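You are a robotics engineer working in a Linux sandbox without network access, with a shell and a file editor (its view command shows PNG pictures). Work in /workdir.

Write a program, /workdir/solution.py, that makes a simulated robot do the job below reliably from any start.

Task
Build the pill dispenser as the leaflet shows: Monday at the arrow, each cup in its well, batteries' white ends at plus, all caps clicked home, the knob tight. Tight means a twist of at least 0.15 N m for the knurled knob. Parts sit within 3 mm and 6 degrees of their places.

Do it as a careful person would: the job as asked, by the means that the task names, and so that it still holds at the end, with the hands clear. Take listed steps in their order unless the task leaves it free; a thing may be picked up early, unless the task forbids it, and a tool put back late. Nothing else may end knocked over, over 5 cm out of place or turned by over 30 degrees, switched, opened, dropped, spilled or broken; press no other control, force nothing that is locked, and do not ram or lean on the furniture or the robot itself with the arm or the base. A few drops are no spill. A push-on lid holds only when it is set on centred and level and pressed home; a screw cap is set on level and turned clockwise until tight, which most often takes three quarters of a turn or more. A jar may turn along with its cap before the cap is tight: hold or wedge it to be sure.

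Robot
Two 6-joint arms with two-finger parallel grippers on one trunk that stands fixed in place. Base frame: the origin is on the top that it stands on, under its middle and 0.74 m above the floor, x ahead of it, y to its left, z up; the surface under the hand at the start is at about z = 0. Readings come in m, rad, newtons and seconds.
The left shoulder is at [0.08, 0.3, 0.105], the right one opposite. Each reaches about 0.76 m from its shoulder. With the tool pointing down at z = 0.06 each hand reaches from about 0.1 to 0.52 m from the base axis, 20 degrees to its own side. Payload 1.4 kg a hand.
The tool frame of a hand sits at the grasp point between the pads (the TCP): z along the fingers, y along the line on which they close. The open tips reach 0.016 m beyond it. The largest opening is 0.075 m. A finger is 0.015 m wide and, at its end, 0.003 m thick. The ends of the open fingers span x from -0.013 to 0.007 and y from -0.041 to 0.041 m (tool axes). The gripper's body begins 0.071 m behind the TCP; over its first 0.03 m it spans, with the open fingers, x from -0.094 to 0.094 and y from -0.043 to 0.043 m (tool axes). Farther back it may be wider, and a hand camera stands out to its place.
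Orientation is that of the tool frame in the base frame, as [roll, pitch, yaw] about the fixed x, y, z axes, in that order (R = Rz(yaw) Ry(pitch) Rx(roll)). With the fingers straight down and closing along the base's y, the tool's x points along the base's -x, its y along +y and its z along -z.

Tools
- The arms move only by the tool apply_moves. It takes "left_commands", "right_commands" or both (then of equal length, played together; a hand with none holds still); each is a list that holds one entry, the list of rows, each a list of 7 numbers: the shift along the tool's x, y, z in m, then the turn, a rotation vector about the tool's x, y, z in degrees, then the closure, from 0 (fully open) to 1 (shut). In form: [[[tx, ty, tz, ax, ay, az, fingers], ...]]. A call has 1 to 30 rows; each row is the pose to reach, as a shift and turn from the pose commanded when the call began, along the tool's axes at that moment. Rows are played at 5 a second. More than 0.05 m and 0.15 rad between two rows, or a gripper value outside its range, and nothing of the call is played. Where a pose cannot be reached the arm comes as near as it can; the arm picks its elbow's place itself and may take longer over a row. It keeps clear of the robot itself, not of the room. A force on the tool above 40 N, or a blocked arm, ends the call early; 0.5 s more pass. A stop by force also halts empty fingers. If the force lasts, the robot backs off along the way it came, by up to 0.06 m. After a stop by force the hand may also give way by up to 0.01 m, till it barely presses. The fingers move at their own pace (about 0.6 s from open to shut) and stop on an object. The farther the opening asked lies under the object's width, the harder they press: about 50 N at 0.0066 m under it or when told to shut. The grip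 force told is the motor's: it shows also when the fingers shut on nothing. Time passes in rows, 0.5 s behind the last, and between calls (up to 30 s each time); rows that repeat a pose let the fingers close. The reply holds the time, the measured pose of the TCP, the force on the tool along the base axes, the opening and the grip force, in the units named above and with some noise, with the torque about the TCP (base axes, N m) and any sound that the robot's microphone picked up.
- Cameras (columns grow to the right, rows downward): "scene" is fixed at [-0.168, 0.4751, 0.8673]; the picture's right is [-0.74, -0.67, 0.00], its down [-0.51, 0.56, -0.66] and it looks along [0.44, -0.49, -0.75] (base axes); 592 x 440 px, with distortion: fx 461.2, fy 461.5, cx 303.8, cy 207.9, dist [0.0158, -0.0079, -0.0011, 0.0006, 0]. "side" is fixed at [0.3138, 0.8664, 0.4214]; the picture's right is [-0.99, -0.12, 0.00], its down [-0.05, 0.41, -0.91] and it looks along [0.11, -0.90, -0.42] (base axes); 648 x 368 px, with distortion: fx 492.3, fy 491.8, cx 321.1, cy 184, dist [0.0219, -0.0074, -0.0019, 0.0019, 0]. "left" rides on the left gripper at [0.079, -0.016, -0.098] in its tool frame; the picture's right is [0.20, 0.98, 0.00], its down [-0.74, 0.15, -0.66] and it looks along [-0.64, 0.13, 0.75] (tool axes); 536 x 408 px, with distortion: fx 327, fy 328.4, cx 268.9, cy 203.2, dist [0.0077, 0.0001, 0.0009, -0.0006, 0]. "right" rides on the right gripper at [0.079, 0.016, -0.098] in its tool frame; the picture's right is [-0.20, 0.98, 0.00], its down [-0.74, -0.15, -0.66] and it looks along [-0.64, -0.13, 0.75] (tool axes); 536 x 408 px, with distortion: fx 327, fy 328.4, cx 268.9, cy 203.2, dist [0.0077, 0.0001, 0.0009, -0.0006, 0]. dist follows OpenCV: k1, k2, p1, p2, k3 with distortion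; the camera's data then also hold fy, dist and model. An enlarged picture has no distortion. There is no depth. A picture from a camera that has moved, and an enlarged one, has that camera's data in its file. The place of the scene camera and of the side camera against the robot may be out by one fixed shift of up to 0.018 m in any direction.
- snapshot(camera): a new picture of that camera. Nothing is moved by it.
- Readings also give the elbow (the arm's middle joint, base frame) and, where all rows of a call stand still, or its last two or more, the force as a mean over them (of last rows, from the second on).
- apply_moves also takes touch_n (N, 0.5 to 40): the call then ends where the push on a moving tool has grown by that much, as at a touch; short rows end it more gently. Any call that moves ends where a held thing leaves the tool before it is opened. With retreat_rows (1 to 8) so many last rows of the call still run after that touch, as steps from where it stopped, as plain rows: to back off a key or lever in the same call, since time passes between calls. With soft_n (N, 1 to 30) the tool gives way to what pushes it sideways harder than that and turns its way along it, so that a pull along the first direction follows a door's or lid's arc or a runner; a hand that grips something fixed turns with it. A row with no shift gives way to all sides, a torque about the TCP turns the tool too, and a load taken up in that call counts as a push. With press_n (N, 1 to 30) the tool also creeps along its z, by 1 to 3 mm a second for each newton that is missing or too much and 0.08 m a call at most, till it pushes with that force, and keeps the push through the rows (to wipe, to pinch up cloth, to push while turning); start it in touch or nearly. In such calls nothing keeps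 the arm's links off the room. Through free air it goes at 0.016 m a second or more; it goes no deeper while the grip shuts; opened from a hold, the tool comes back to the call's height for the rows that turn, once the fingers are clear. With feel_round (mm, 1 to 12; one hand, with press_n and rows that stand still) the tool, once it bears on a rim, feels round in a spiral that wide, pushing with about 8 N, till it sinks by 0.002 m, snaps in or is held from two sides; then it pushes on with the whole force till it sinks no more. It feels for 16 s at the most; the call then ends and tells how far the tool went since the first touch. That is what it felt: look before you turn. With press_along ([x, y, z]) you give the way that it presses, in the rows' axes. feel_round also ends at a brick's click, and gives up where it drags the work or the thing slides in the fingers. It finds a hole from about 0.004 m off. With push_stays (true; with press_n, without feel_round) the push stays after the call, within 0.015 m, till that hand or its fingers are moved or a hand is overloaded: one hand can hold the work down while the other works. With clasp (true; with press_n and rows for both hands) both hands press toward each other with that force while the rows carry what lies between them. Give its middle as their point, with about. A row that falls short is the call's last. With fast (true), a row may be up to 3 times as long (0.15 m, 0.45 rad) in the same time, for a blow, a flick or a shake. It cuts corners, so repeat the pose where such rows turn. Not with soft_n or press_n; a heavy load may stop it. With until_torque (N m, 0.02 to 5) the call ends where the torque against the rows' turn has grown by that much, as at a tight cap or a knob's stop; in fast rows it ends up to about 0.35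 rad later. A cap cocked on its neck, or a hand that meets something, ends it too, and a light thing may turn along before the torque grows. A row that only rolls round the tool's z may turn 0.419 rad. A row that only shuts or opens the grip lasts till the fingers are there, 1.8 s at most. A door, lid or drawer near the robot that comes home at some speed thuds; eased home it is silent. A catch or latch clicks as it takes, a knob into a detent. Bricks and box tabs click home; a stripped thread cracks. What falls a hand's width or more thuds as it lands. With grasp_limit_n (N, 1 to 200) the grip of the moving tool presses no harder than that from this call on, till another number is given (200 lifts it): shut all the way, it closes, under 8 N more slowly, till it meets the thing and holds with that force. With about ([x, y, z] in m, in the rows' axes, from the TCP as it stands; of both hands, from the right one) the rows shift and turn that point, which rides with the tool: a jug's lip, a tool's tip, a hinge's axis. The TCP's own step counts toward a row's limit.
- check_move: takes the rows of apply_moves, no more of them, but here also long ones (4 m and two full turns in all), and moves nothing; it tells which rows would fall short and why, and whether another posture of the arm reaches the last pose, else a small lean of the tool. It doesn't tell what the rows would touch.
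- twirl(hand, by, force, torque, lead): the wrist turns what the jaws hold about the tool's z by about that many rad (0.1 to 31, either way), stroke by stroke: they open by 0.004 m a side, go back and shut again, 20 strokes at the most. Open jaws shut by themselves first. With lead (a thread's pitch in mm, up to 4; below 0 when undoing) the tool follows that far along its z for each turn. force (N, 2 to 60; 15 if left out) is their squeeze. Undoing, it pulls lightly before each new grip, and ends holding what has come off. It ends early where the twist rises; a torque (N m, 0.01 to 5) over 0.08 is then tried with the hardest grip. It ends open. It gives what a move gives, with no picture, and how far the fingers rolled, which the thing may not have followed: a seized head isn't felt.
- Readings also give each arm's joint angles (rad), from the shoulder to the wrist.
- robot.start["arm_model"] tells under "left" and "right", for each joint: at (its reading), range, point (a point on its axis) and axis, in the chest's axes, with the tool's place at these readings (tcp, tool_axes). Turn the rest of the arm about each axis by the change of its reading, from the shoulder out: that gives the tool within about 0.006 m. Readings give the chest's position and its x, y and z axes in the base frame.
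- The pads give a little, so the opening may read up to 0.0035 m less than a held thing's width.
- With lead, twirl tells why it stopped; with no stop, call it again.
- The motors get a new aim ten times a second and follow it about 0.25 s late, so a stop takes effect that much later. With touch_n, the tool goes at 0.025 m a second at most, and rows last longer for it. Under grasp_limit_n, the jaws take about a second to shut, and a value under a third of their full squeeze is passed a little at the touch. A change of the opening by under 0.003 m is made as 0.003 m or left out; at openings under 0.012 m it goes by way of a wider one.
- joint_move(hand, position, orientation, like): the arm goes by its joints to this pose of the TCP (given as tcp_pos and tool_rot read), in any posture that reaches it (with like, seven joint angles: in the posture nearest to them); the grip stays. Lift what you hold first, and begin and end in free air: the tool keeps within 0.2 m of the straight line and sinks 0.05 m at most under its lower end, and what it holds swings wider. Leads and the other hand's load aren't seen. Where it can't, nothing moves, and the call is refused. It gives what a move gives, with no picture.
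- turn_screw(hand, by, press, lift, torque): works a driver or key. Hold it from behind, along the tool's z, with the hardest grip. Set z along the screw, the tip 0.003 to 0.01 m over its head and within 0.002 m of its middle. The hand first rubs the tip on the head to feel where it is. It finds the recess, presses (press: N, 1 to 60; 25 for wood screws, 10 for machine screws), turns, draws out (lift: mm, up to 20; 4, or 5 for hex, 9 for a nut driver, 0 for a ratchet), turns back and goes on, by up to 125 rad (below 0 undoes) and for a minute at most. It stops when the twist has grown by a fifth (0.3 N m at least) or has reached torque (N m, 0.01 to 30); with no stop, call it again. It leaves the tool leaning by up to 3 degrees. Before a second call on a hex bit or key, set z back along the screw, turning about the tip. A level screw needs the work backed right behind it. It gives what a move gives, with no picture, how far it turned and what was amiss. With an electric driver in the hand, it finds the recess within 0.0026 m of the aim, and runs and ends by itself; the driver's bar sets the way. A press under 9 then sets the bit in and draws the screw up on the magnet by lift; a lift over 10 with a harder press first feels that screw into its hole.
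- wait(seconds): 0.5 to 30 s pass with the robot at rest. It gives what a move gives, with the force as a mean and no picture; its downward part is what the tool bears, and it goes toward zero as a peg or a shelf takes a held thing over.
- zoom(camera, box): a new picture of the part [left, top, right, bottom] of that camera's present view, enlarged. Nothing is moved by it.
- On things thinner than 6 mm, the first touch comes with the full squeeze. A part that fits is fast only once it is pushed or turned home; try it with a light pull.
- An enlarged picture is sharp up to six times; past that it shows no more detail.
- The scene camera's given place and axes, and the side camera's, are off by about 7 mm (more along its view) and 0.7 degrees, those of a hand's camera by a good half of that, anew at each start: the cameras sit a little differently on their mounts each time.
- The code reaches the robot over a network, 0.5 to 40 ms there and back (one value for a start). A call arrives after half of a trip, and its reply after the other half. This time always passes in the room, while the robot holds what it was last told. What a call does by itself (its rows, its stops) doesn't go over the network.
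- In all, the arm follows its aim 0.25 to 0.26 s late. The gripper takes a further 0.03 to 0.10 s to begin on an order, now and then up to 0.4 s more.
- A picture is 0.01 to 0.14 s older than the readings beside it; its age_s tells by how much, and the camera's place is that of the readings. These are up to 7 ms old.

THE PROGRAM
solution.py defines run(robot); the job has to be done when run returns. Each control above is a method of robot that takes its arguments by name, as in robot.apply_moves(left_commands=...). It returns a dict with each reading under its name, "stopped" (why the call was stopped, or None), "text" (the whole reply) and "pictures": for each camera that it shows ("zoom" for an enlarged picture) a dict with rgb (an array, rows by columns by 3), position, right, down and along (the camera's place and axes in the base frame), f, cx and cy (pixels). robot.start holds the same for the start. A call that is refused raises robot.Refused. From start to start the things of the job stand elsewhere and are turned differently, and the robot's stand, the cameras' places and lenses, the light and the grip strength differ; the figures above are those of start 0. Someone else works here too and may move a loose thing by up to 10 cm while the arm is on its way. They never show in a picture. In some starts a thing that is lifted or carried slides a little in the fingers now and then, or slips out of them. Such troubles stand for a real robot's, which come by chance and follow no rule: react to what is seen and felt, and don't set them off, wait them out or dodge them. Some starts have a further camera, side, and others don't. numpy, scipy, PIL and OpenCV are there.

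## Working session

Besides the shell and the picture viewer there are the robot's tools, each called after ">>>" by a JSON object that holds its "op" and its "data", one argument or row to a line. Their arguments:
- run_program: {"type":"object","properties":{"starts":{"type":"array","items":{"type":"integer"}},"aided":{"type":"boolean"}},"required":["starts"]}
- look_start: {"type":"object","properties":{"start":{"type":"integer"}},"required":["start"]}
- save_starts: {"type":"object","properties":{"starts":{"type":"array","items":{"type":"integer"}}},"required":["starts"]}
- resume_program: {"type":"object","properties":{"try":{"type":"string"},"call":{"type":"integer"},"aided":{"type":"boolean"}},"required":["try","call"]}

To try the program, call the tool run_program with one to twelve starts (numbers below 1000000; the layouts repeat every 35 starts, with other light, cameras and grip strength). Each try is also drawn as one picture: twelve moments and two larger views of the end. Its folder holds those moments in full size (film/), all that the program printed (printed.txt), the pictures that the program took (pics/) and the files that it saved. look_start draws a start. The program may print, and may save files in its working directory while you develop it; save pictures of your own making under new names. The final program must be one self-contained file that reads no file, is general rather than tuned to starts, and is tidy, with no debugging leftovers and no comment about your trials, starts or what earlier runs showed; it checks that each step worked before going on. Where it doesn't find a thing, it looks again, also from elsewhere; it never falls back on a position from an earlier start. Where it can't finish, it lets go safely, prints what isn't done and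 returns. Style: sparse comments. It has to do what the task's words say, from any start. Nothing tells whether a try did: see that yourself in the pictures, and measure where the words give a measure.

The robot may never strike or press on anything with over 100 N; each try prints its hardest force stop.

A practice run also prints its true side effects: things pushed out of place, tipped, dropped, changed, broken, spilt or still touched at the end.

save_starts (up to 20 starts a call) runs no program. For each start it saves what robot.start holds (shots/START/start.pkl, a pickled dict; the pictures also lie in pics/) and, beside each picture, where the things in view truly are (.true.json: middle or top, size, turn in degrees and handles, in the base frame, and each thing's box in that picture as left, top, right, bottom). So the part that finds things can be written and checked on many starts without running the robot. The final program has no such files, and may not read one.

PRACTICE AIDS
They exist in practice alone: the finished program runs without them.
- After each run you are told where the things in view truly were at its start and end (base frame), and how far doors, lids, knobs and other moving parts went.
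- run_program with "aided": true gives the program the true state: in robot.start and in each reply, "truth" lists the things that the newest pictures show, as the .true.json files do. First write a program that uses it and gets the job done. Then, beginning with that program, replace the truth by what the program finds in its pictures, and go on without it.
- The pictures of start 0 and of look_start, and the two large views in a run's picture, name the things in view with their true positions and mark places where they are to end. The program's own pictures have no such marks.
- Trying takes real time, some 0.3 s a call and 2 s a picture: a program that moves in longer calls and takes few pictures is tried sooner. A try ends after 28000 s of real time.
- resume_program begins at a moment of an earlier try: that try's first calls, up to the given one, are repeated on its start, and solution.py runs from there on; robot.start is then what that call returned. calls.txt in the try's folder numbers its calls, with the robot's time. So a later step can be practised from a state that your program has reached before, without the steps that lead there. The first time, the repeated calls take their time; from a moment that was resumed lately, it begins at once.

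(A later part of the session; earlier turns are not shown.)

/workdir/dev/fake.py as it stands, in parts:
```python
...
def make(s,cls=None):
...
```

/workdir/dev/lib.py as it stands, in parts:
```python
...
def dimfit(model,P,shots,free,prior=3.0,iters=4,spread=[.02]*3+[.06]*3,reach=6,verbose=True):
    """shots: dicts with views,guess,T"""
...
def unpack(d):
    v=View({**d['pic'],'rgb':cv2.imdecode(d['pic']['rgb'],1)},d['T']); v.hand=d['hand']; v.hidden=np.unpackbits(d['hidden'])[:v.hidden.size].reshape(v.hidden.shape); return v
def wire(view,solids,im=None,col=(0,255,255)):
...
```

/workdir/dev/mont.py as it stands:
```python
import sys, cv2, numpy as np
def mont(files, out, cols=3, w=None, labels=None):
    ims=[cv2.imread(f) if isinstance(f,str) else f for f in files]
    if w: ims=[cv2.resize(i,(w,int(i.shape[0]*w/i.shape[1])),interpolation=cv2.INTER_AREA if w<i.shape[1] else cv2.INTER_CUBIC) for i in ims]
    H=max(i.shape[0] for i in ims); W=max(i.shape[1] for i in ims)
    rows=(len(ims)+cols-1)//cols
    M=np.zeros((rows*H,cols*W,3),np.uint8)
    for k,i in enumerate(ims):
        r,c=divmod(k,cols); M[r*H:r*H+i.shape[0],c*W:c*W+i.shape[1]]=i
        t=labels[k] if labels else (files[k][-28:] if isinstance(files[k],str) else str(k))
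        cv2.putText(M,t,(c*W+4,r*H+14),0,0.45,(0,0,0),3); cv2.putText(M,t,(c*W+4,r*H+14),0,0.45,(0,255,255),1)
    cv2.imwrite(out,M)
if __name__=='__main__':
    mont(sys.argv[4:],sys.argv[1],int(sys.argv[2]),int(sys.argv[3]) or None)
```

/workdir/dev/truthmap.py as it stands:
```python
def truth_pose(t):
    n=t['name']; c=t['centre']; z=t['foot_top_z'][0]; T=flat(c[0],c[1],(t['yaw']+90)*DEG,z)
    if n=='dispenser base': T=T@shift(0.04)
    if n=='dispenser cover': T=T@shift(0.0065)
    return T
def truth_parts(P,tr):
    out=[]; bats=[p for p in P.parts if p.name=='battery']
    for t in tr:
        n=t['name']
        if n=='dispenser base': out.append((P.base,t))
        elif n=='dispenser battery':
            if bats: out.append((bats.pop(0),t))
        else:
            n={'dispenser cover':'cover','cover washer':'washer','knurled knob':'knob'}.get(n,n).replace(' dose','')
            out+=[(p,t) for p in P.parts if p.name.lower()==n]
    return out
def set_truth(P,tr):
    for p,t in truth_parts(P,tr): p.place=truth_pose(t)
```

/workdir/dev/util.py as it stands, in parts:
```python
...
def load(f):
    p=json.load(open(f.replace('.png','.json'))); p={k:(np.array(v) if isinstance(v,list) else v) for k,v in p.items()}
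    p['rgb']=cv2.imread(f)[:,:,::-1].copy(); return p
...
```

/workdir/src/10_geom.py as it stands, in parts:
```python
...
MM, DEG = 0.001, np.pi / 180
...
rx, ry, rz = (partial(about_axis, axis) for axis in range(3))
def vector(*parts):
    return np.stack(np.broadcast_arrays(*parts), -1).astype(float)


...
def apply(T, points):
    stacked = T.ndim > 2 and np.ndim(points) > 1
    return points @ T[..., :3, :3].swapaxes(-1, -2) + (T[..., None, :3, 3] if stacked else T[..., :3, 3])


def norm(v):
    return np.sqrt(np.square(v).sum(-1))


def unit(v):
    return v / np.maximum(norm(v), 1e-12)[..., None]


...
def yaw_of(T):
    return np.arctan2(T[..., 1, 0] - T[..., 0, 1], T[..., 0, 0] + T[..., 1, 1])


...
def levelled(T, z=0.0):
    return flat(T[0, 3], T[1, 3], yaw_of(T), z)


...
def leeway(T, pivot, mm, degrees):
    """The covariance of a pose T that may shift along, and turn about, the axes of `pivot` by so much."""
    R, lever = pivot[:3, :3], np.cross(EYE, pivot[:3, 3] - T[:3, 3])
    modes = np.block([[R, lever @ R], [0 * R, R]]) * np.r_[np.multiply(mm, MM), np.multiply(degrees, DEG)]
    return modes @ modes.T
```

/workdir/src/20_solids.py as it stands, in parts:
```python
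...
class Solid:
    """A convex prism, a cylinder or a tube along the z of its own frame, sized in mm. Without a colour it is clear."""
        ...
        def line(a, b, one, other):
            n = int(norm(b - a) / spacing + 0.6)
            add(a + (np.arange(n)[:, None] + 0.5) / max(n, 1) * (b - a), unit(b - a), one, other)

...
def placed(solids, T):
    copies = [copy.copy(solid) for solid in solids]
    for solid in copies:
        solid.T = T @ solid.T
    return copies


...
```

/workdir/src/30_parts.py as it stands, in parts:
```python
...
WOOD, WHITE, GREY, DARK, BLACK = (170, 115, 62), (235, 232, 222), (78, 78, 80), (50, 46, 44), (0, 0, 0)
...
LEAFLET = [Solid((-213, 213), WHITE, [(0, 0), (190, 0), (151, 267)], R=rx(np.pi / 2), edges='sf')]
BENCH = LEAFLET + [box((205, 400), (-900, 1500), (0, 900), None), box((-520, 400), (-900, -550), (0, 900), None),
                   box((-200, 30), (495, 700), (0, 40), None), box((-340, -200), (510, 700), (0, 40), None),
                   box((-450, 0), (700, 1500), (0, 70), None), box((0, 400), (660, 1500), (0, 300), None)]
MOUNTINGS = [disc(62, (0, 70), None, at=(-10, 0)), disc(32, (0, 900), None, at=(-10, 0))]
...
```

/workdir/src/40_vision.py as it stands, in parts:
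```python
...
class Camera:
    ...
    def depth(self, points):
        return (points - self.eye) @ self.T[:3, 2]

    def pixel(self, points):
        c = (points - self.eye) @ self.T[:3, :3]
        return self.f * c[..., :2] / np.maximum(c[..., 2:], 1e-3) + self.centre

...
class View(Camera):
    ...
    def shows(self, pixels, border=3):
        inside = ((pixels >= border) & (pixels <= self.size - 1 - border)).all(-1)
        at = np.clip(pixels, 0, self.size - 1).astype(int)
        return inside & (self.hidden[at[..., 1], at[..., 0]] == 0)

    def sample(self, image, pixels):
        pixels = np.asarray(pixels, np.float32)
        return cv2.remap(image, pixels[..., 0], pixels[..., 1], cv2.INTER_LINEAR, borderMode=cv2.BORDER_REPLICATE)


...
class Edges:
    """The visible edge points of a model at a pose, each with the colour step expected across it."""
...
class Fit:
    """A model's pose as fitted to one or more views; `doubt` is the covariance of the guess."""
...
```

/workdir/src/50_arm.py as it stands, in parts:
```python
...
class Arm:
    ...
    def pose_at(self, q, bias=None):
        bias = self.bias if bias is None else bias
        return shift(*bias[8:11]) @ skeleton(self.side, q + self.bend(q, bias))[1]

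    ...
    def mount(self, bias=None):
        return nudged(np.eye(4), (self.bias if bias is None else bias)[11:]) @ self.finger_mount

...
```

>>> {"op": "run_program", "data": {
  "starts": [3,4,7,9,11,18,19,26],
  "aided": true
}}

```text
start 3: the program ran to its end; ended at 243 s after 108 calls; force stops 0; side effects: pd leaflet is still touched; picture: runs/017_start3/film.png
truly, at the start (base frame, m): dispenser base middle [0.342, -0.369, 0.05], turned 89.0 degrees; monday dose cup middle [0.263, -0.61, 0.016], turned 76.0 degrees; tuesday dose cup middle [0.091, -0.458, 0.016], turned 46.0 degrees; wednesday dose cup middle [0.254, -0.714, 0.016], turned 46.0 degrees; thursday dose cup middle [0.362, -0.535, 0.016], turned -65.0 degrees; friday dose cup middle [0.1, -0.58, 0.016], turned -163.0 degrees; saturday dose cup middle [0.252, -0.785, 0.016], turned -138.0 degrees; sunday dose cup middle [0.26, -0.507, 0.016], turned -108.0 degrees; cup wheel middle [0.351, -0.154, 0.015], turned 93.0 degrees; dispenser cover middle [0.487, -0.748, 0.029], turned -93.0 degrees; cover washer middle [0.44, -0.544, 0.013], turned -103.0 degrees; dispenser battery middle [0.536, -0.047, 0.007], turned -150.0 degrees; dispenser battery middle [0.176, -0.013, 0.007], turned 104.0 degrees; battery hatch middle [0.067, -0.144, 0.011], turned -130.0 degrees; alarm lens middle [0.534, 0.027, 0.012], turned -67.0 degrees; window lid middle [0.267, 0.074, 0.012], turned 154.0 degrees
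truly, at the end (base frame, m): dispenser base middle [0.342, -0.369, 0.05], turned 89.0 degrees; monday dose cup middle [0.263, -0.61, 0.016], turned 76.0 degrees; tuesday dose cup middle [0.091, -0.458, 0.016], turned 46.0 degrees; wednesday dose cup middle [0.254, -0.714, 0.016], turned 46.0 degrees; thursday dose cup middle [0.362, -0.535, 0.016], turned -65.0 degrees; friday dose cup middle [0.1, -0.58, 0.016], turned -163.0 degrees; saturday dose cup middle [0.252, -0.785, 0.016], turned -138.0 degrees; sunday dose cup middle [0.26, -0.507, 0.016], turned -108.0 degrees; cup wheel middle [0.351, -0.154, 0.015], turned 93.0 degrees; dispenser cover middle [0.487, -0.748, 0.029], turned -93.0 degrees; cover washer middle [0.44, -0.544, 0.013], turned -103.0 degrees; dispenser battery middle [0.536, -0.047, 0.007], turned -150.0 degrees; dispenser battery middle [0.176, -0.013, 0.007], turned 104.0 degrees; battery hatch middle [0.067, -0.144, 0.011], turned -130.0 degrees; alarm lens middle [0.534, 0.027, 0.012], turned -67.0 degrees; window lid middle [0.267, 0.074, 0.012], turned 154.0 degrees

start 4: the program ran to its end; ended at 212 s after 94 calls; force stops 0; side effects: none; picture: runs/017_start4/film.png
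truly, at the start (base frame, m): dispenser base middle [0.36, 0.12, 0.05], turned -90.0 degrees; monday dose cup middle [0.399, -0.151, 0.016], turned 115.0 degrees; tuesday dose cup middle [0.134, 0.169, 0.016], turned 152.0 degrees; wednesday dose cup middle [0.284, -0.236, 0.016], turned -31.0 degrees; thursday dose cup middle [0.255, -0.017, 0.016], turned -100.0 degrees; friday dose cup middle [0.115, -0.005, 0.016], turned -83.0 degrees; saturday dose cup middle [0.204, -0.176, 0.016], turned -106.0 degrees; sunday dose cup middle [0.26, -0.071, 0.016], turned -124.0 degrees; cup wheel middle [0.398, 0.351, 0.015], turned -53.0 degrees; dispenser cover middle [0.56, -0.262, 0.029], turned 151.0 degrees; cover washer middle [0.481, -0.056, 0.013], turned -84.0 degrees; dispenser battery middle [0.14, 0.249, 0.007], turned 131.0 degrees; dispenser battery middle [0.225, 0.29, 0.007], turned 146.0 degrees; battery hatch middle [0.106, 0.507, 0.011], turned 126.0 degrees; alarm lens middle [0.146, 0.421, 0.012], turned 109.0 degrees; window lid middle [0.34, 0.532, 0.012], turned 116.0 degrees
truly, at the end (base frame, m): dispenser base middle [0.36, 0.12, 0.05], turned -90.0 degrees; monday dose cup middle [0.399, -0.151, 0.016], turned 115.0 degrees; tuesday dose cup middle [0.134, 0.169, 0.016], turned 152.0 degrees; thursday dose cup middle [0.255, -0.017, 0.016], turned -100.0 degrees; friday dose cup middle [0.115, -0.005, 0.016], turned -83.0 degrees; saturday dose cup middle [0.204, -0.176, 0.016], turned -106.0 degrees; sunday dose cup middle [0.26, -0.071, 0.016], turned -124.0 degrees; cup wheel middle [0.398, 0.351, 0.015], turned -53.0 degrees; dispenser cover middle [0.56, -0.262, 0.029], turned 151.0 degrees; cover washer middle [0.481, -0.056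, 0.013], turned -84.0 degrees; dispenser battery middle [0.14, 0.249, 0.007], turned 131.0 degrees; dispenser battery middle [0.225, 0.29, 0.007], turned 146.0 degrees; battery hatch middle [0.106, 0.507, 0.011], turned 126.0 degrees; alarm lens middle [0.146, 0.421, 0.012], turned 109.0 degrees; window lid middle [0.34, 0.532, 0.012], turned 116.0 degrees; knurled knob middle [0.575, 0.409, 0.01], turned 86.0 degrees

start 7: the program ran to its end; ended at 187 s after 86 calls; force stops 0; side effects: none; picture: runs/017_start7/film.png
truly, at the start (base frame, m): dispenser base middle [0.357, 0.119, 0.05], turned -89.0 degrees; monday dose cup middle [0.238, -0.022, 0.016], turned -75.0 degrees; tuesday dose cup middle [0.106, 0.137, 0.016], turned 148.0 degrees; wednesday dose cup middle [0.147, -0.203, 0.016], turned -72.0 degrees; thursday dose cup middle [0.379, -0.032, 0.016], turned -97.0 degrees; friday dose cup middle [0.177, -0.072, 0.016], turned -55.0 degrees; saturday dose cup middle [0.322, -0.244, 0.016], turned 93.0 degrees; sunday dose cup middle [0.299, -0.054, 0.016], turned 74.0 degrees; cup wheel middle [0.415, 0.345, 0.015], turned -50.0 degrees; dispenser cover middle [0.491, -0.209, 0.029], turned -80.0 degrees; cover washer middle [0.453, -0.056, 0.013], turned -73.0 degrees; dispenser battery middle [0.127, 0.464, 0.007], turned -128.0 degrees; dispenser battery middle [0.115, 0.208, 0.007], turned -74.0 degrees; battery hatch middle [0.304, 0.535, 0.011], turned 45.0 degrees; alarm lens middle [0.426, 0.605, 0.012], turned -171.0 degrees; window lid middle [0.197, 0.384, 0.012], turned 15.0 degrees
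truly, at the end (base frame, m): dispenser base middle [0.357, 0.119, 0.05], turned -89.0 degrees; monday dose cup middle [0.238, -0.022, 0.016], turned -75.0 degrees; tuesday dose cup middle [0.106, 0.137, 0.016], turned 148.0 degrees; wednesday dose cup middle [0.147, -0.203, 0.016], turned -72.0 degrees; thursday dose cup middle [0.379, -0.032, 0.016], turned -97.0 degrees; friday dose cup middle [0.177, -0.072, 0.016], turned -55.0 degrees; saturday dose cup middle [0.322, -0.244, 0.016], turned 93.0 degrees; sunday dose cup middle [0.299, -0.054, 0.016], turned 74.0 degrees; cup wheel middle [0.415, 0.345, 0.015], turned -50.0 degrees; dispenser cover middle [0.491, -0.209, 0.029], turned -80.0 degrees; cover washer middle [0.453, -0.056, 0.013], turned -73.0 degrees; dispenser battery middle [0.127, 0.464, 0.007], turned -128.0 degrees; dispenser battery middle [0.115, 0.208, 0.007], turned -74.0 degrees; battery hatch middle [0.304, 0.535, 0.011], turned 45.0 degrees; alarm lens middle [0.426, 0.605, 0.012], turned -171.0 degrees; window lid middle [0.197, 0.384, 0.012], turned 15.0 degrees

start 9: the program ran to its end; ended at 230 s after 103 calls; force stops 0; side effects: none; picture: runs/017_start9/film.png
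truly, at the start (base frame, m): dispenser base middle [0.36, -0.08, 0.05], turned -90.0 degrees; monday dose cup middle [0.356, -0.3, 0.016], turned 87.0 degrees; tuesday dose cup middle [0.172, -0.216, 0.016], turned 26.0 degrees; wednesday dose cup middle [0.231, -0.332, 0.016], turned -100.0 degrees; thursday dose cup middle [0.385, -0.236, 0.016], turned -119.0 degrees; friday dose cup middle [0.178, -0.279, 0.016], turned -142.0 degrees; saturday dose cup middle [0.201, -0.402, 0.016], turned 92.0 degrees; sunday dose cup middle [0.301, -0.261, 0.016], turned -84.0 degrees; cup wheel middle [0.415, 0.145, 0.015], turned -50.0 degrees; dispenser cover middle [0.494, -0.408, 0.029], turned 11.0 degrees; cover washer middle [0.456, -0.222, 0.013], turned -67.0 degrees; dispenser battery middle [0.127, -0.185, 0.007], turned 86.0 degrees; dispenser battery middle [0.265, 0.209, 0.007], turned 87.0 degrees; battery hatch middle [0.025, 0.141, 0.011], turned 89.0 degrees; alarm lens middle [0.355, 0.353, 0.012], turned -156.0 degrees; window lid middle [0.137, 0.039, 0.012], turned 168.0 degrees
truly, at the end (base frame, m): dispenser base middle [0.36, -0.08, 0.05], turned -90.0 degrees; monday dose cup middle [0.356, -0.3, 0.016], turned 87.0 degrees; tuesday dose cup middle [0.172, -0.216, 0.016], turned 26.0 degrees; wednesday dose cup middle [0.231, -0.332, 0.016], turned -100.0 degrees; thursday dose cup middle [0.385, -0.236, 0.016], turned -119.0 degrees; friday dose cup middle [0.178, -0.279, 0.016], turned -142.0 degrees; saturday dose cup middle [0.201, -0.402, 0.016], turned 92.0 degrees; sunday dose cup middle [0.301, -0.261, 0.016], turned -84.0 degrees; cup wheel middle [0.415, 0.145, 0.015], turned -50.0 degrees; dispenser cover middle [0.494, -0.408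, 0.029], turned 11.0 degrees; cover washer middle [0.456, -0.222, 0.013], turned -67.0 degrees; dispenser battery middle [0.127, -0.185, 0.007], turned 86.0 degrees; dispenser battery middle [0.265, 0.209, 0.007], turned 87.0 degrees; battery hatch middle [0.025, 0.141, 0.011], turned 89.0 degrees; alarm lens middle [0.355, 0.353, 0.012], turned -156.0 degrees; window lid middle [0.137, 0.039, 0.012], turned 168.0 degrees

start 11: the program ran to its end; ended at 203 s after 91 calls; force stops 0; side effects: none; picture: runs/017_start11/film.png
truly, at the start (base frame, m): dispenser base middle [0.36, -0.386, 0.05], turned -90.0 degrees; monday dose cup middle [0.305, -0.627, 0.016], turned -55.0 degrees; tuesday dose cup middle [0.129, -0.434, 0.016], turned 179.0 degrees; wednesday dose cup middle [0.26, -0.7, 0.016], turned 7.0 degrees; thursday dose cup middle [0.377, -0.539, 0.016], turned -105.0 degrees; friday dose cup middle [0.089, -0.553, 0.016], turned 2.0 degrees; saturday dose cup middle [0.36, -0.708, 0.016], turned 177.0 degrees; sunday dose cup middle [0.361, -0.6, 0.016], turned -74.0 degrees; cup wheel middle [0.39, -0.145, 0.015], turned -32.0 degrees; dispenser cover middle [0.516, -0.699, 0.029], turned 100.0 degrees; cover washer middle [0.452, -0.526, 0.013], turned -89.0 degrees; dispenser battery middle [0.147, -0.305, 0.007], turned -45.0 degrees; dispenser battery middle [0.174, -0.418, 0.007], turned -90.0 degrees; battery hatch middle [0.069, -0.135, 0.011], turned 117.0 degrees; alarm lens middle [0.517, 0.042, 0.012], turned 155.0 degrees; window lid middle [0.271, 0.085, 0.012], turned -65.0 degrees
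truly, at the end (base frame, m): dispenser base middle [0.362, -0.355, 0.05], turned -86.0 degrees; monday dose cup middle [0.305, -0.627, 0.016], turned -55.0 degrees; tuesday dose cup middle [0.129, -0.434, 0.016], turned 179.0 degrees; wednesday dose cup middle [0.26, -0.7, 0.016], turned 7.0 degrees; thursday dose cup middle [0.377, -0.539, 0.016], turned -105.0 degrees; saturday dose cup middle [0.36, -0.708, 0.016], turned 177.0 degrees; sunday dose cup middle [0.361, -0.6, 0.016], turned -74.0 degrees; cup wheel middle [0.39, -0.145, 0.015], turned -32.0 degrees; dispenser cover middle [0.516, -0.699, 0.029], turned 100.0 degrees; cover washer middle [0.452, -0.526, 0.013], turned -89.0 degrees; dispenser battery middle [0.147, -0.305, 0.007], turned -45.0 degrees; dispenser battery middle [0.174, -0.418, 0.007], turned -90.0 degrees; battery hatch middle [0.069, -0.135, 0.011], turned 117.0 degrees; alarm lens middle [0.517, 0.042, 0.012], turned 155.0 degrees; window lid middle [0.271, 0.085, 0.012], turned -65.0 degrees; knurled knob middle [0.585, 0.035, 0.01], turned -19.0 degrees

start 18: the program ran to its end; ended at 249 s after 102 calls; force stops 0; side effects: none; picture: runs/017_start18/film.png
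truly, at the start (base frame, m): dispenser base middle [0.31, -0.13, 0.05], turned -90.0 degrees; monday dose cup middle [0.283, -0.368, 0.016], turned -2.0 degrees; tuesday dose cup middle [0.133, -0.22, 0.016], turned -55.0 degrees; wednesday dose cup middle [0.079, -0.538, 0.016], turned -24.0 degrees; thursday dose cup middle [0.339, -0.285, 0.016], turned -88.0 degrees; friday dose cup middle [0.301, -0.431, 0.016], turned 133.0 degrees; saturday dose cup middle [0.255, -0.488, 0.016], turned 152.0 degrees; sunday dose cup middle [0.16, -0.289, 0.016], turned -85.0 degrees; cup wheel middle [0.285, 0.144, 0.015], turned -47.0 degrees; dispenser cover middle [0.469, -0.511, 0.029], turned 153.0 degrees; cover washer middle [0.412, -0.285, 0.013], turned -63.0 degrees; dispenser battery middle [0.119, -0.025, 0.007], turned 148.0 degrees; dispenser battery middle [0.027, -0.07, 0.007], turned -7.0 degrees; battery hatch middle [0.076, -0.141, 0.011], turned 42.0 degrees; alarm lens middle [0.112, 0.14, 0.012], turned 4.0 degrees; window lid middle [0.302, 0.316, 0.012], turned -42.0 degrees
truly, at the end (base frame, m): dispenser base middle [0.31, -0.13, 0.05], turned -90.0 degrees; monday dose cup middle [0.283, -0.368, 0.016], turned -2.0 degrees; tuesday dose cup middle [0.133, -0.22, 0.016], turned -55.0 degrees; wednesday dose cup middle [0.079, -0.538, 0.016], turned -24.0 degrees; thursday dose cup middle [0.339, -0.285, 0.016], turned -88.0 degrees; friday dose cup middle [0.301, -0.431, 0.016], turned 133.0 degrees; saturday dose cup middle [0.255, -0.488, 0.016], turned 152.0 degrees; sunday dose cup middle [0.16, -0.289, 0.016], turned -85.0 degrees; cup wheel middle [0.285, 0.144, 0.015], turned -47.0 degrees; dispenser cover middle [0.469, -0.511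, 0.029], turned 153.0 degrees; cover washer middle [0.412, -0.285, 0.013], turned -63.0 degrees; dispenser battery middle [0.119, -0.025, 0.007], turned 148.0 degrees; dispenser battery middle [0.027, -0.07, 0.007], turned -7.0 degrees; battery hatch middle [0.076, -0.141, 0.011], turned 42.0 degrees; alarm lens middle [0.112, 0.14, 0.012], turned 4.0 degrees; window lid middle [0.302, 0.316, 0.012], turned -42.0 degrees

start 19: the program ran to its end; ended at 205 s after 103 calls; force stops 0; side effects: none; picture: runs/017_start19/film.png
truly, at the start (base frame, m): dispenser base middle [0.36, 0.12, 0.05], turned -90.0 degrees; monday dose cup middle [0.278, -0.134, 0.016], turned -79.0 degrees; tuesday dose cup middle [0.067, 0.07, 0.016], turned -122.0 degrees; wednesday dose cup middle [0.096, -0.111, 0.016], turned -102.0 degrees; thursday dose cup middle [0.38, -0.071, 0.016], turned -130.0 degrees; friday dose cup middle [0.155, -0.113, 0.016], turned 38.0 degrees; saturday dose cup middle [0.181, -0.195, 0.016], turned -146.0 degrees; sunday dose cup middle [0.307, -0.066, 0.016], turned 115.0 degrees; cup wheel middle [0.395, 0.371, 0.015], turned -61.0 degrees; dispenser cover middle [0.551, -0.246, 0.029], turned 144.0 degrees; dispenser battery middle [0.24, -0.021, 0.007], turned -124.0 degrees; dispenser battery middle [0.14, 0.112, 0.007], turned 134.0 degrees; battery hatch middle [0.184, 0.475, 0.011], turned -78.0 degrees; alarm lens middle [0.248, 0.302, 0.012], turned 108.0 degrees; window lid middle [0.328, 0.594, 0.012], turned 32.0 degrees; knurled knob middle [0.398, 0.556, 0.01], turned 15.0 degrees
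truly, at the end (base frame, m): dispenser base middle [0.36, 0.12, 0.05], turned -90.0 degrees; monday dose cup middle [0.278, -0.134, 0.016], turned -79.0 degrees; tuesday dose cup middle [0.067, 0.07, 0.016], turned -122.0 degrees; wednesday dose cup middle [0.096, -0.111, 0.016], turned -102.0 degrees; thursday dose cup middle [0.38, -0.071, 0.016], turned -130.0 degrees; friday dose cup middle [0.155, -0.113, 0.016], turned 38.0 degrees; saturday dose cup middle [0.181, -0.195, 0.016], turned -146.0 degrees; sunday dose cup middle [0.307, -0.066, 0.016], turned 115.0 degrees; cup wheel middle [0.395, 0.371, 0.015], turned -61.0 degrees; dispenser cover middle [0.551, -0.246, 0.029], turned 144.0 degrees; cover washer middle [0.472, -0.063, 0.013], turned -71.0 degrees; dispenser battery middle [0.24, -0.021, 0.007], turned -124.0 degrees; dispenser battery middle [0.14, 0.112, 0.007], turned 134.0 degrees; battery hatch middle [0.184, 0.475, 0.011], turned -78.0 degrees; alarm lens middle [0.248, 0.302, 0.012], turned 108.0 degrees; window lid middle [0.328, 0.594, 0.012], turned 32.0 degrees

start 26: the program ran to its end; ended at 228 s after 93 calls; force stops 0; side effects: none; picture: runs/017_start26/film.png
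truly, at the start (base frame, m): dispenser base middle [0.36, -0.18, 0.05], turned -90.0 degrees; monday dose cup middle [0.339, -0.406, 0.016], turned -113.0 degrees; tuesday dose cup middle [0.165, -0.392, 0.016], turned -15.0 degrees; wednesday dose cup middle [0.207, -0.501, 0.016], turned 158.0 degrees; thursday dose cup middle [0.361, -0.326, 0.016], turned -121.0 degrees; friday dose cup middle [0.264, -0.46, 0.016], turned 148.0 degrees; saturday dose cup middle [0.267, -0.562, 0.016], turned 161.0 degrees; sunday dose cup middle [0.249, -0.333, 0.016], turned -96.0 degrees; cup wheel middle [0.415, 0.045, 0.015], turned -50.0 degrees; dispenser cover middle [0.482, -0.542, 0.029], turned 167.0 degrees; cover washer middle [0.43, -0.319, 0.013], turned -76.0 degrees; dispenser battery middle [0.366, 0.303, 0.007], turned -5.0 degrees; dispenser battery middle [0.11, -0.011, 0.007], turned -82.0 degrees; battery hatch middle [0.086, 0.13, 0.011], turned 159.0 degrees; alarm lens middle [0.585, 0.159, 0.012], turned -49.0 degrees; window lid middle [0.162, 0.19, 0.012], turned 180.0 degrees
truly, at the end (base frame, m): dispenser base middle [0.36, -0.18, 0.05], turned -90.0 degrees; monday dose cup middle [0.339, -0.406, 0.016], turned -113.0 degrees; tuesday dose cup middle [0.165, -0.392, 0.016], turned -15.0 degrees; wednesday dose cup middle [0.207, -0.501, 0.016], turned 158.0 degrees; thursday dose cup middle [0.361, -0.326, 0.016], turned -121.0 degrees; friday dose cup middle [0.264, -0.46, 0.016], turned 148.0 degrees; saturday dose cup middle [0.267, -0.562, 0.016], turned 161.0 degrees; sunday dose cup middle [0.249, -0.333, 0.016], turned -96.0 degrees; cup wheel middle [0.415, 0.045, 0.015], turned -50.0 degrees; dispenser cover middle [0.482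, -0.542, 0.029], turned 167.0 degrees; cover washer middle [0.43, -0.319, 0.013], turned -76.0 degrees; dispenser battery middle [0.366, 0.303, 0.007], turned -5.0 degrees; dispenser battery middle [0.11, -0.011, 0.007], turned -82.0 degrees; battery hatch middle [0.086, 0.13, 0.011], turned 159.0 degrees; alarm lens middle [0.585, 0.159, 0.012], turned -49.0 degrees; window lid middle [0.162, 0.19, 0.012], turned 180.0 degrees
```

```bash
cd /workdir; for s in 3 4 7 9 11 18 19 26; do echo "-- $s"; cut -c1-250 runs/017_start$s/log.txt; done; ls runs/017_start3/film
```

```text
-- 3
mark error [  1.6   1.3   0.0 |  0.0  0.0  -0.8] [0.91 0.94 0.38 0.45 0.48 0.44 2.33 2.28 2.16 2.4  1.72 1.85] 1
== state cal call 26 t 53
49 242.7 364.45318841934204
-- 4
mark error [  1.9   0.4   0.0 |  0.0  0.0   0.6] [1.61 1.25 1.94 0.67 1.94 1.54 3.26 3.16 3.47 3.01 2.31 1.04] 1
== state cal call 26 t 70
45 211.9 300.2140827178955
-- 7
mark error [  0.7  -0.9   0.0 |  0.0  0.0  -0.3] [2.2  1.92 2.46 1.94 2.22 1.7  2.12 0.94 2.48 1.13 1.26 1.18] 1
== state cal call 26 t 68
41 187.1 274.7236909866333
-- 9
mark error [  1.6  -0.4   0.0 |  0.0  0.0   0.1] [1.29 3.04 2.35 1.44 1.99 1.9  1.7  0.96 1.75 1.58 2.08 1.93] 1
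== state cal call 28 t 71
46 229.9 322.52806305885315
-- 11
mark error [  3.2  23.7   0.0 |  0.0  0.0   1.8] [1.7  2.82 1.   0.85 0.8  0.7  1.46 1.76 1.76 1.32 1.21 0.98] 1
== state cal call 27 t 53
44 202.9 290.9008905887604
-- 18
mark error [  1.2   1.5   0.0 |  0.0  0.0   0.2] [2.26 2.12 2.62 1.65 1.18 1.88 2.25 2.25 1.98 2.53 2.15 1.54] 1
== state cal call 26 t 65
46 248.6 359.5113697052002
-- 19
mark error [  2.8   0.9   0.0 |  0.0  0.0   0.1] [1.48 1.03 1.3  1.81 1.47 1.82 3.46 2.69 2.54 2.43 2.27 2.61] 1
== state cal call 27 t 71
49 204.7 297.9272744655609
-- 26
mark error [  1.6  -0.4   0.0 |  0.0  0.0  -0.4] [3.3  2.38 3.68 2.22 2.03 1.07 2.46 1.33 1.28 1.53 1.93 2.45] 1
== state cal call 26 t 74
45 227.5 327.5650906562805
00_0s.png
01_19s.png
02_35s.png
03_57s.png
04_71s.png
05_94s.png
06_112s.png
07_134s.png
08_154s.png
09_186s.png
10_211s.png
11_243s.png
```

View /workdir/runs/017_start3/film.png

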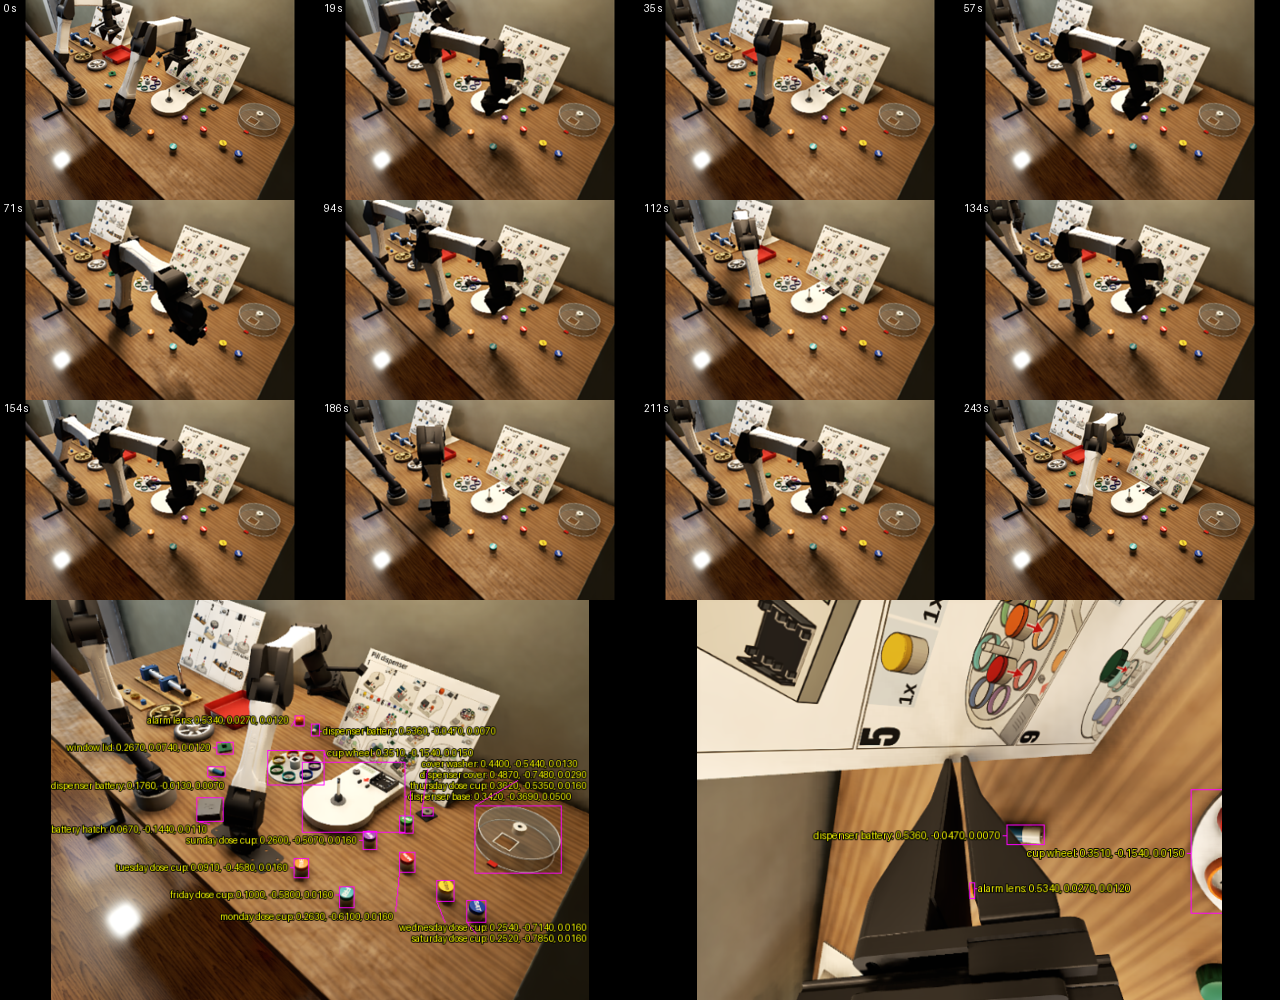

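```bash
cd /workdir; cat > dev/vdata.py <<'EOF'
__name__='x'
_b=Arm_play=None
exec(open('/workdir/dev/fake.py').read())
def load_views(s,run=17):
    P=make(s); st=pickle.load(open(f'/workdir/runs/{run:03d}_start{s}/state_cal.pkl','rb'))
    for a,d in zip(P.arms,st['arms']): a.__dict__.update(d)
    P.base.place=st['parts'][0][0]; out=[]
    for stage,k,q,d,qs in pickle.load(open(f'/workdir/runs/{run:03d}_start{s}/V.pkl','rb')):
        v=unpack(d); v.stage,v.k,v.q,v.qs=stage,k,q,qs
        if k is not None: a=P.arms[k]; v.hand=a.pose_at(q); v.T=v.hand@a.mount()
        out.append(v)
    return P,out
EOF
cat > dev/t.py <<'EOF'
exec(open('/workdir/dev/vdata.py').read())
P,V=load_views(3)
L=placed(BENCH,P.bench)+MOUNTINGS
S=[v for v in V if v.stage=='sweep']
mont([wire(v,L) for v in S],'v/a.png',7,280)
EOF
python dev/t.py; python dev/mont.py v/b.png 4 400 runs/017_start11/film/0[0-3]*.png; head -12 runs/017_start11/calls.txt | cut -c1-200
```

```text
1 2.8 s apply_moves
2 7.2 s apply_moves
3 7.2 s zoom
4 9.2 s apply_moves
5 9.2 s zoom
6 11.4 s apply_moves
7 11.4 s zoom
8 13.5 s apply_moves
9 13.5 s zoom
10 15.5 s apply_moves
11 15.5 s zoom
12 17.6 s apply_moves
```

View /workdir/v/a.png

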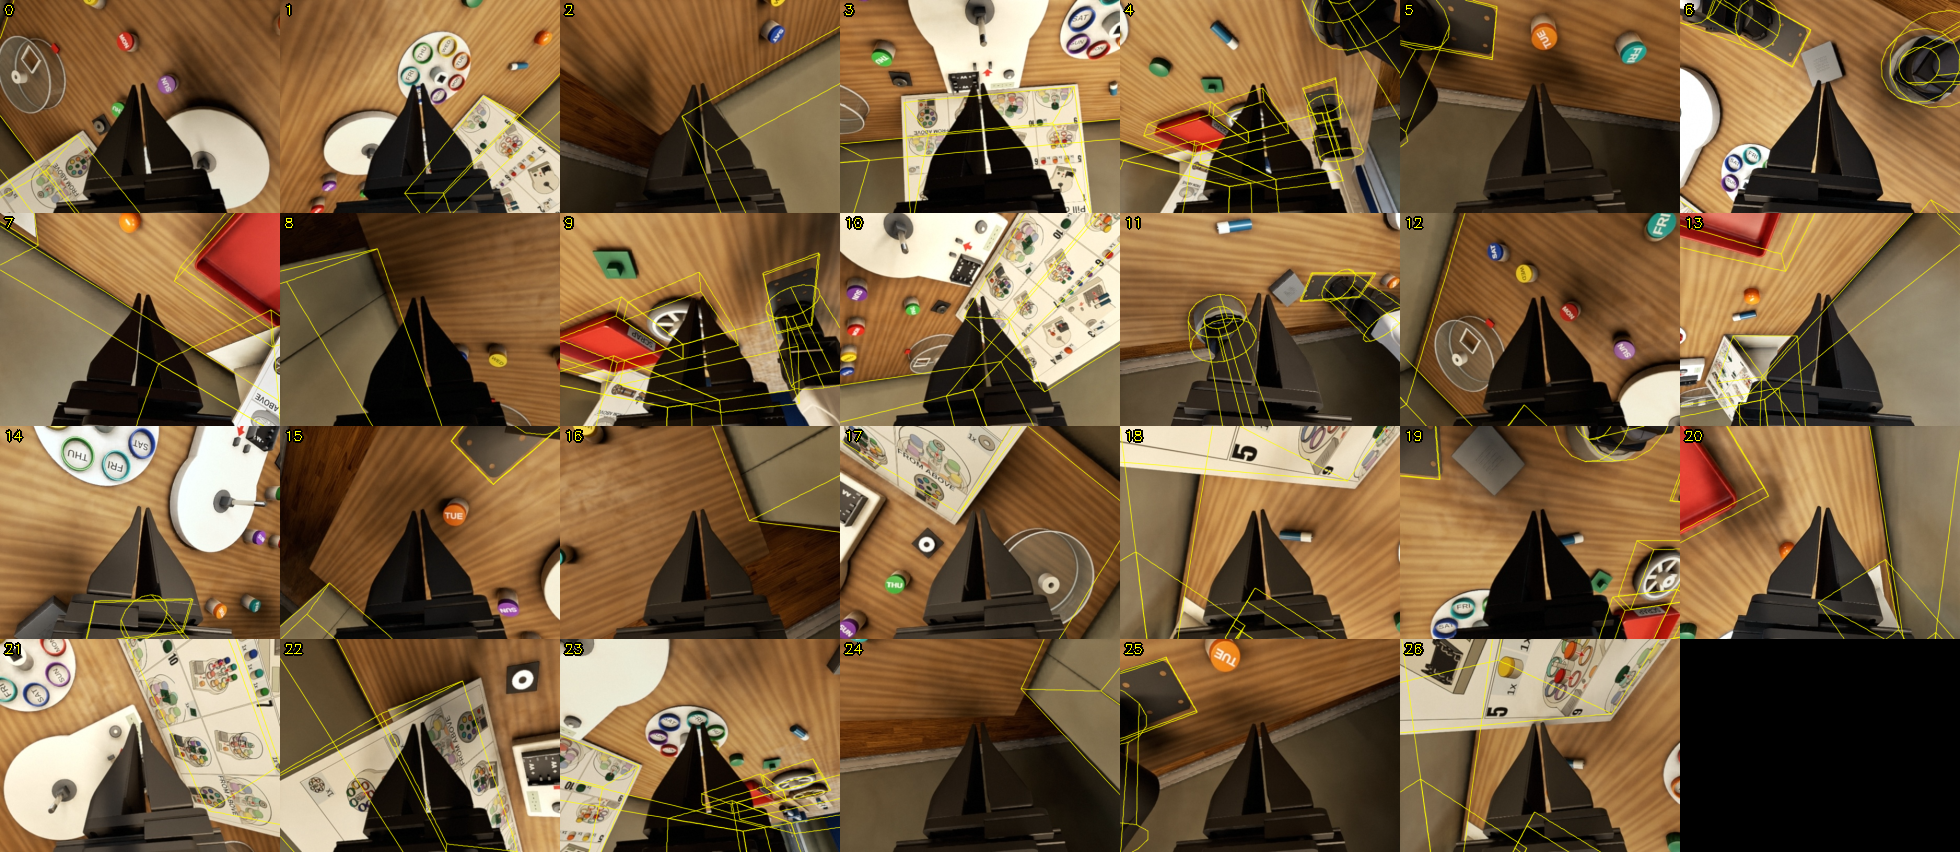

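View /workdir/v/b.png

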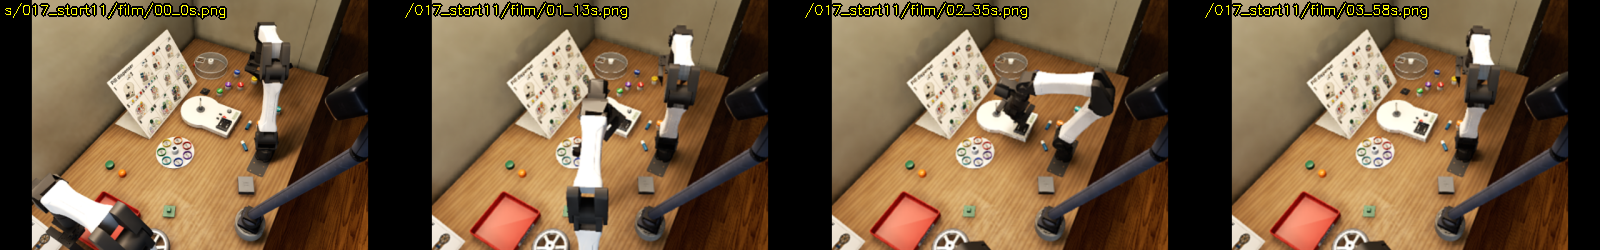

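```bash
cd /workdir; cat > dev/t.py <<'EOF'
exec(open('/workdir/dev/vdata.py').read())
def model(p): return [Solid((-p['w'], p['w']), WHITE, [(0, p['z0']), (p['xb'], 0), (p['xt'], p['zt'])], R=rx(np.pi / 2), edges='sf')]
shots=[]
for s in (3,4,7,9,18,19,26):
    P,V=load_views(s); V=[v for v in V if v.k is not None and len(Edges(v,LEAFLET,P.bench))>25]
    shots.append(dict(views=V,guess=P.bench,T=P.bench,spread=[.02,.02,.0005,.001,.001,.03],s=s))
p=dict(w=216,z0=0,xb=190,xt=151,zt=267)
p=dimfit(model,p,shots,['w','z0','xt','zt'],prior=20,iters=5,reach=16)
for sh in shots: print(sh['s'],len(sh['views']),sh['T'][:3,3],yaw_of(sh['T'])/DEG,sh['fit'].score)
sh=shots[0]; mont([wire(v,placed(model(p),sh['T'])) for v in sh['views'][-8:]],'v/a.png',4,480)
EOF
python dev/t.py
```

```text
0 score 0.498 min 0.41 maxstep 3.12
1 score 0.549 min 0.47 maxstep 0.89
2 score 0.556 min 0.46 maxstep 0.81
3 score 0.556 min 0.47 maxstep 0.67
4 score 0.556 min 0.46 maxstep 0.21
w=213.42, z0=2.75(0.2), xt=156.33(0.6), zt=263.91(0.4)
3 22 [ 0.5012 -0.3568  0.0013] -2.4431101178451073 0.5831299927847622
4 17 [ 0.5245  0.1409 -0.0008] 0.5762599986910902 0.5525425226643813
7 17 [ 0.5239  0.1394 -0.0003] 0.38862619304022517 0.614477435070041
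9 16 [ 0.5255 -0.0607 -0.0008] 0.22832645808997157 0.6147262368709976
18 20 [ 0.4747 -0.1084 -0.0009] 0.10001507288348997 0.5590987321562746
19 22 [0.5239 0.1388 0.0004] 0.36113123176146716 0.5066734944078735
26 19 [ 0.5247 -0.1621  0.0002] -0.8714264202668099 0.46483831650716323
```

View /workdir/v/a.png

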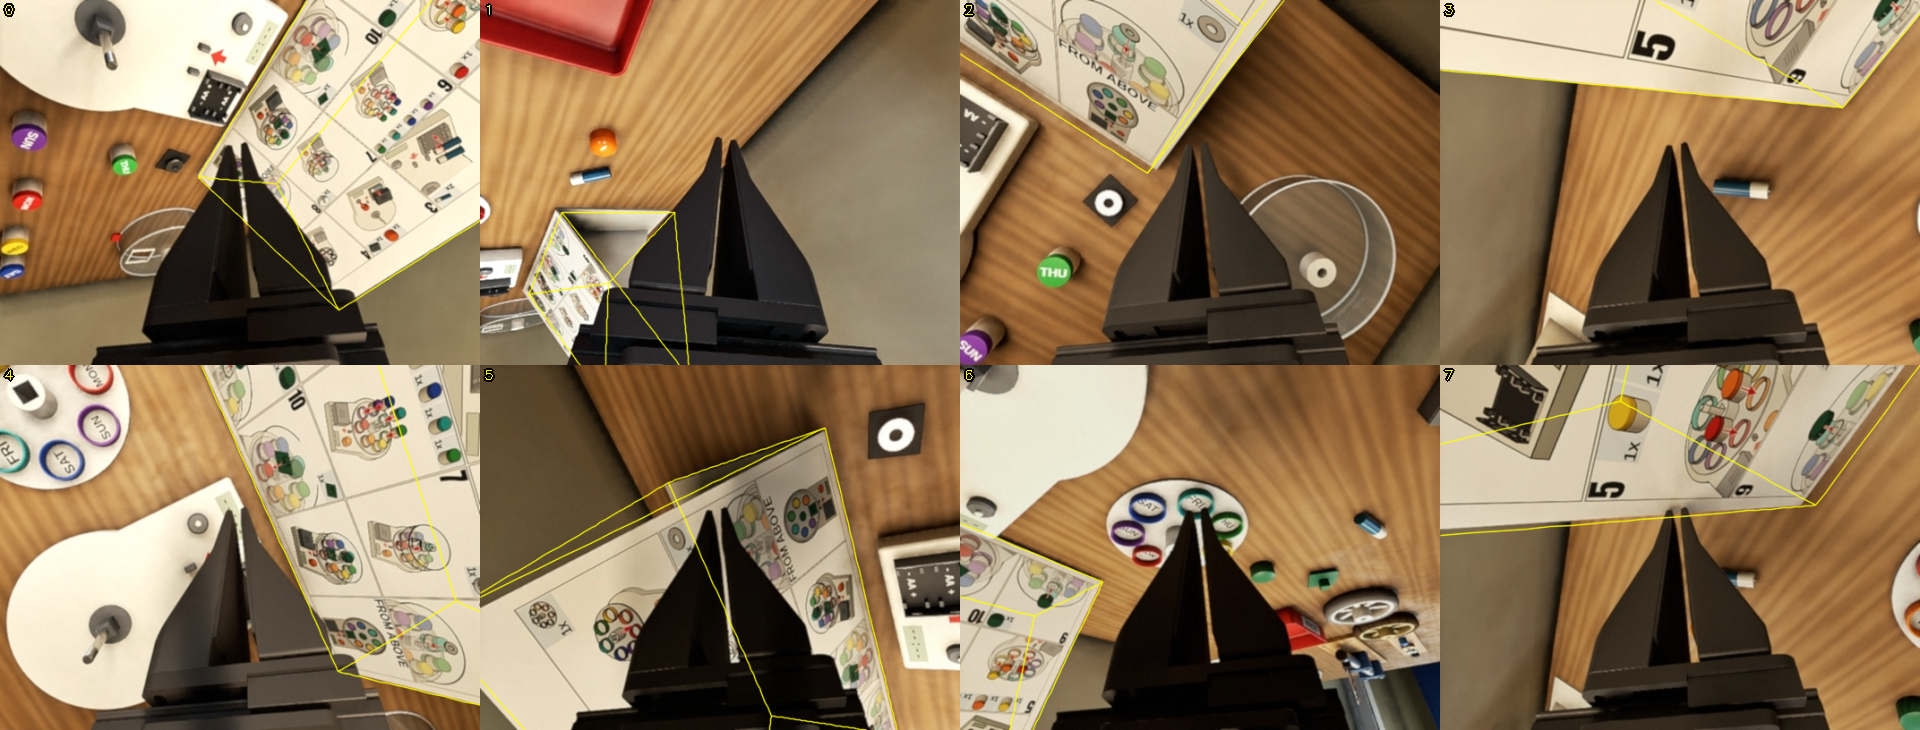

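```bash
cd /workdir; sed -i 's/^LEAFLET = .*/LEAFLET = [Solid((-213.4, 213.4), WHITE, [(0, 2.7), (190, 0), (156, 264)], R=rx(np.pi \/ 2), edges='"'sf'"')]/' src/30_parts.py
cat >> dev/vdata.py <<'EOF'
def fit_bench(P,V):
    V=[v for v in V if v.k is not None and len(Edges(v,LEAFLET,P.bench))>25]; T=P.bench; D=leeway(T,T,[20,20,.5],[.05,.05,2])
    for r in (24,16,8): T=Fit(V,LEAFLET,P.bench,D,reach=r,start=T).T
    P.bench=levelled(T)
EOF
cat > dev/t.py <<'EOF'
exec(open('/workdir/dev/vdata.py').read())
ims=[]
for s in (3,26,19,18):
    P,V=load_views(s); fit_bench(P,V)
    for z in (0.033,):
        g=apply(P.bench,vector(*np.meshgrid(np.arange(0.25,-0.45,-0.001),np.arange(0.85,0.4,-0.001),indexing='ij'),z))
        acc=np.zeros(g.shape,np.float32); w=np.zeros(g.shape[:2],np.float32)
        for v in V:
            if v.k is None: continue
            px=v.pixel(g); ok=v.shows(px)&(v.depth(g)>0.05); k=ok*(unit(v.eye-g)[...,2]/norm(v.eye-g))**6
            acc+=v.sample(v.rgb,px)*k[...,None]; w+=k
        im=(acc/np.maximum(w,1e-9)[...,None]).astype(np.uint8)[:,:,::-1].copy()
        for x in range(-400,250,50): cv2.line(im,(0,250-x),(450,250-x),(255,255,0),1); cv2.putText(im,str(x),(2,248-x),0,0.4,(255,255,255))
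        for y in range(450,850,50): cv2.line(im,(850-y,0),(850-y,700),(255,255,0),1); cv2.putText(im,str(y),(852-y,30),0,0.4,(255,255,255))
        ims.append(im)
mont(ims,'v/a.png',4)
EOF
python dev/t.py
```

```text
(no output)
```

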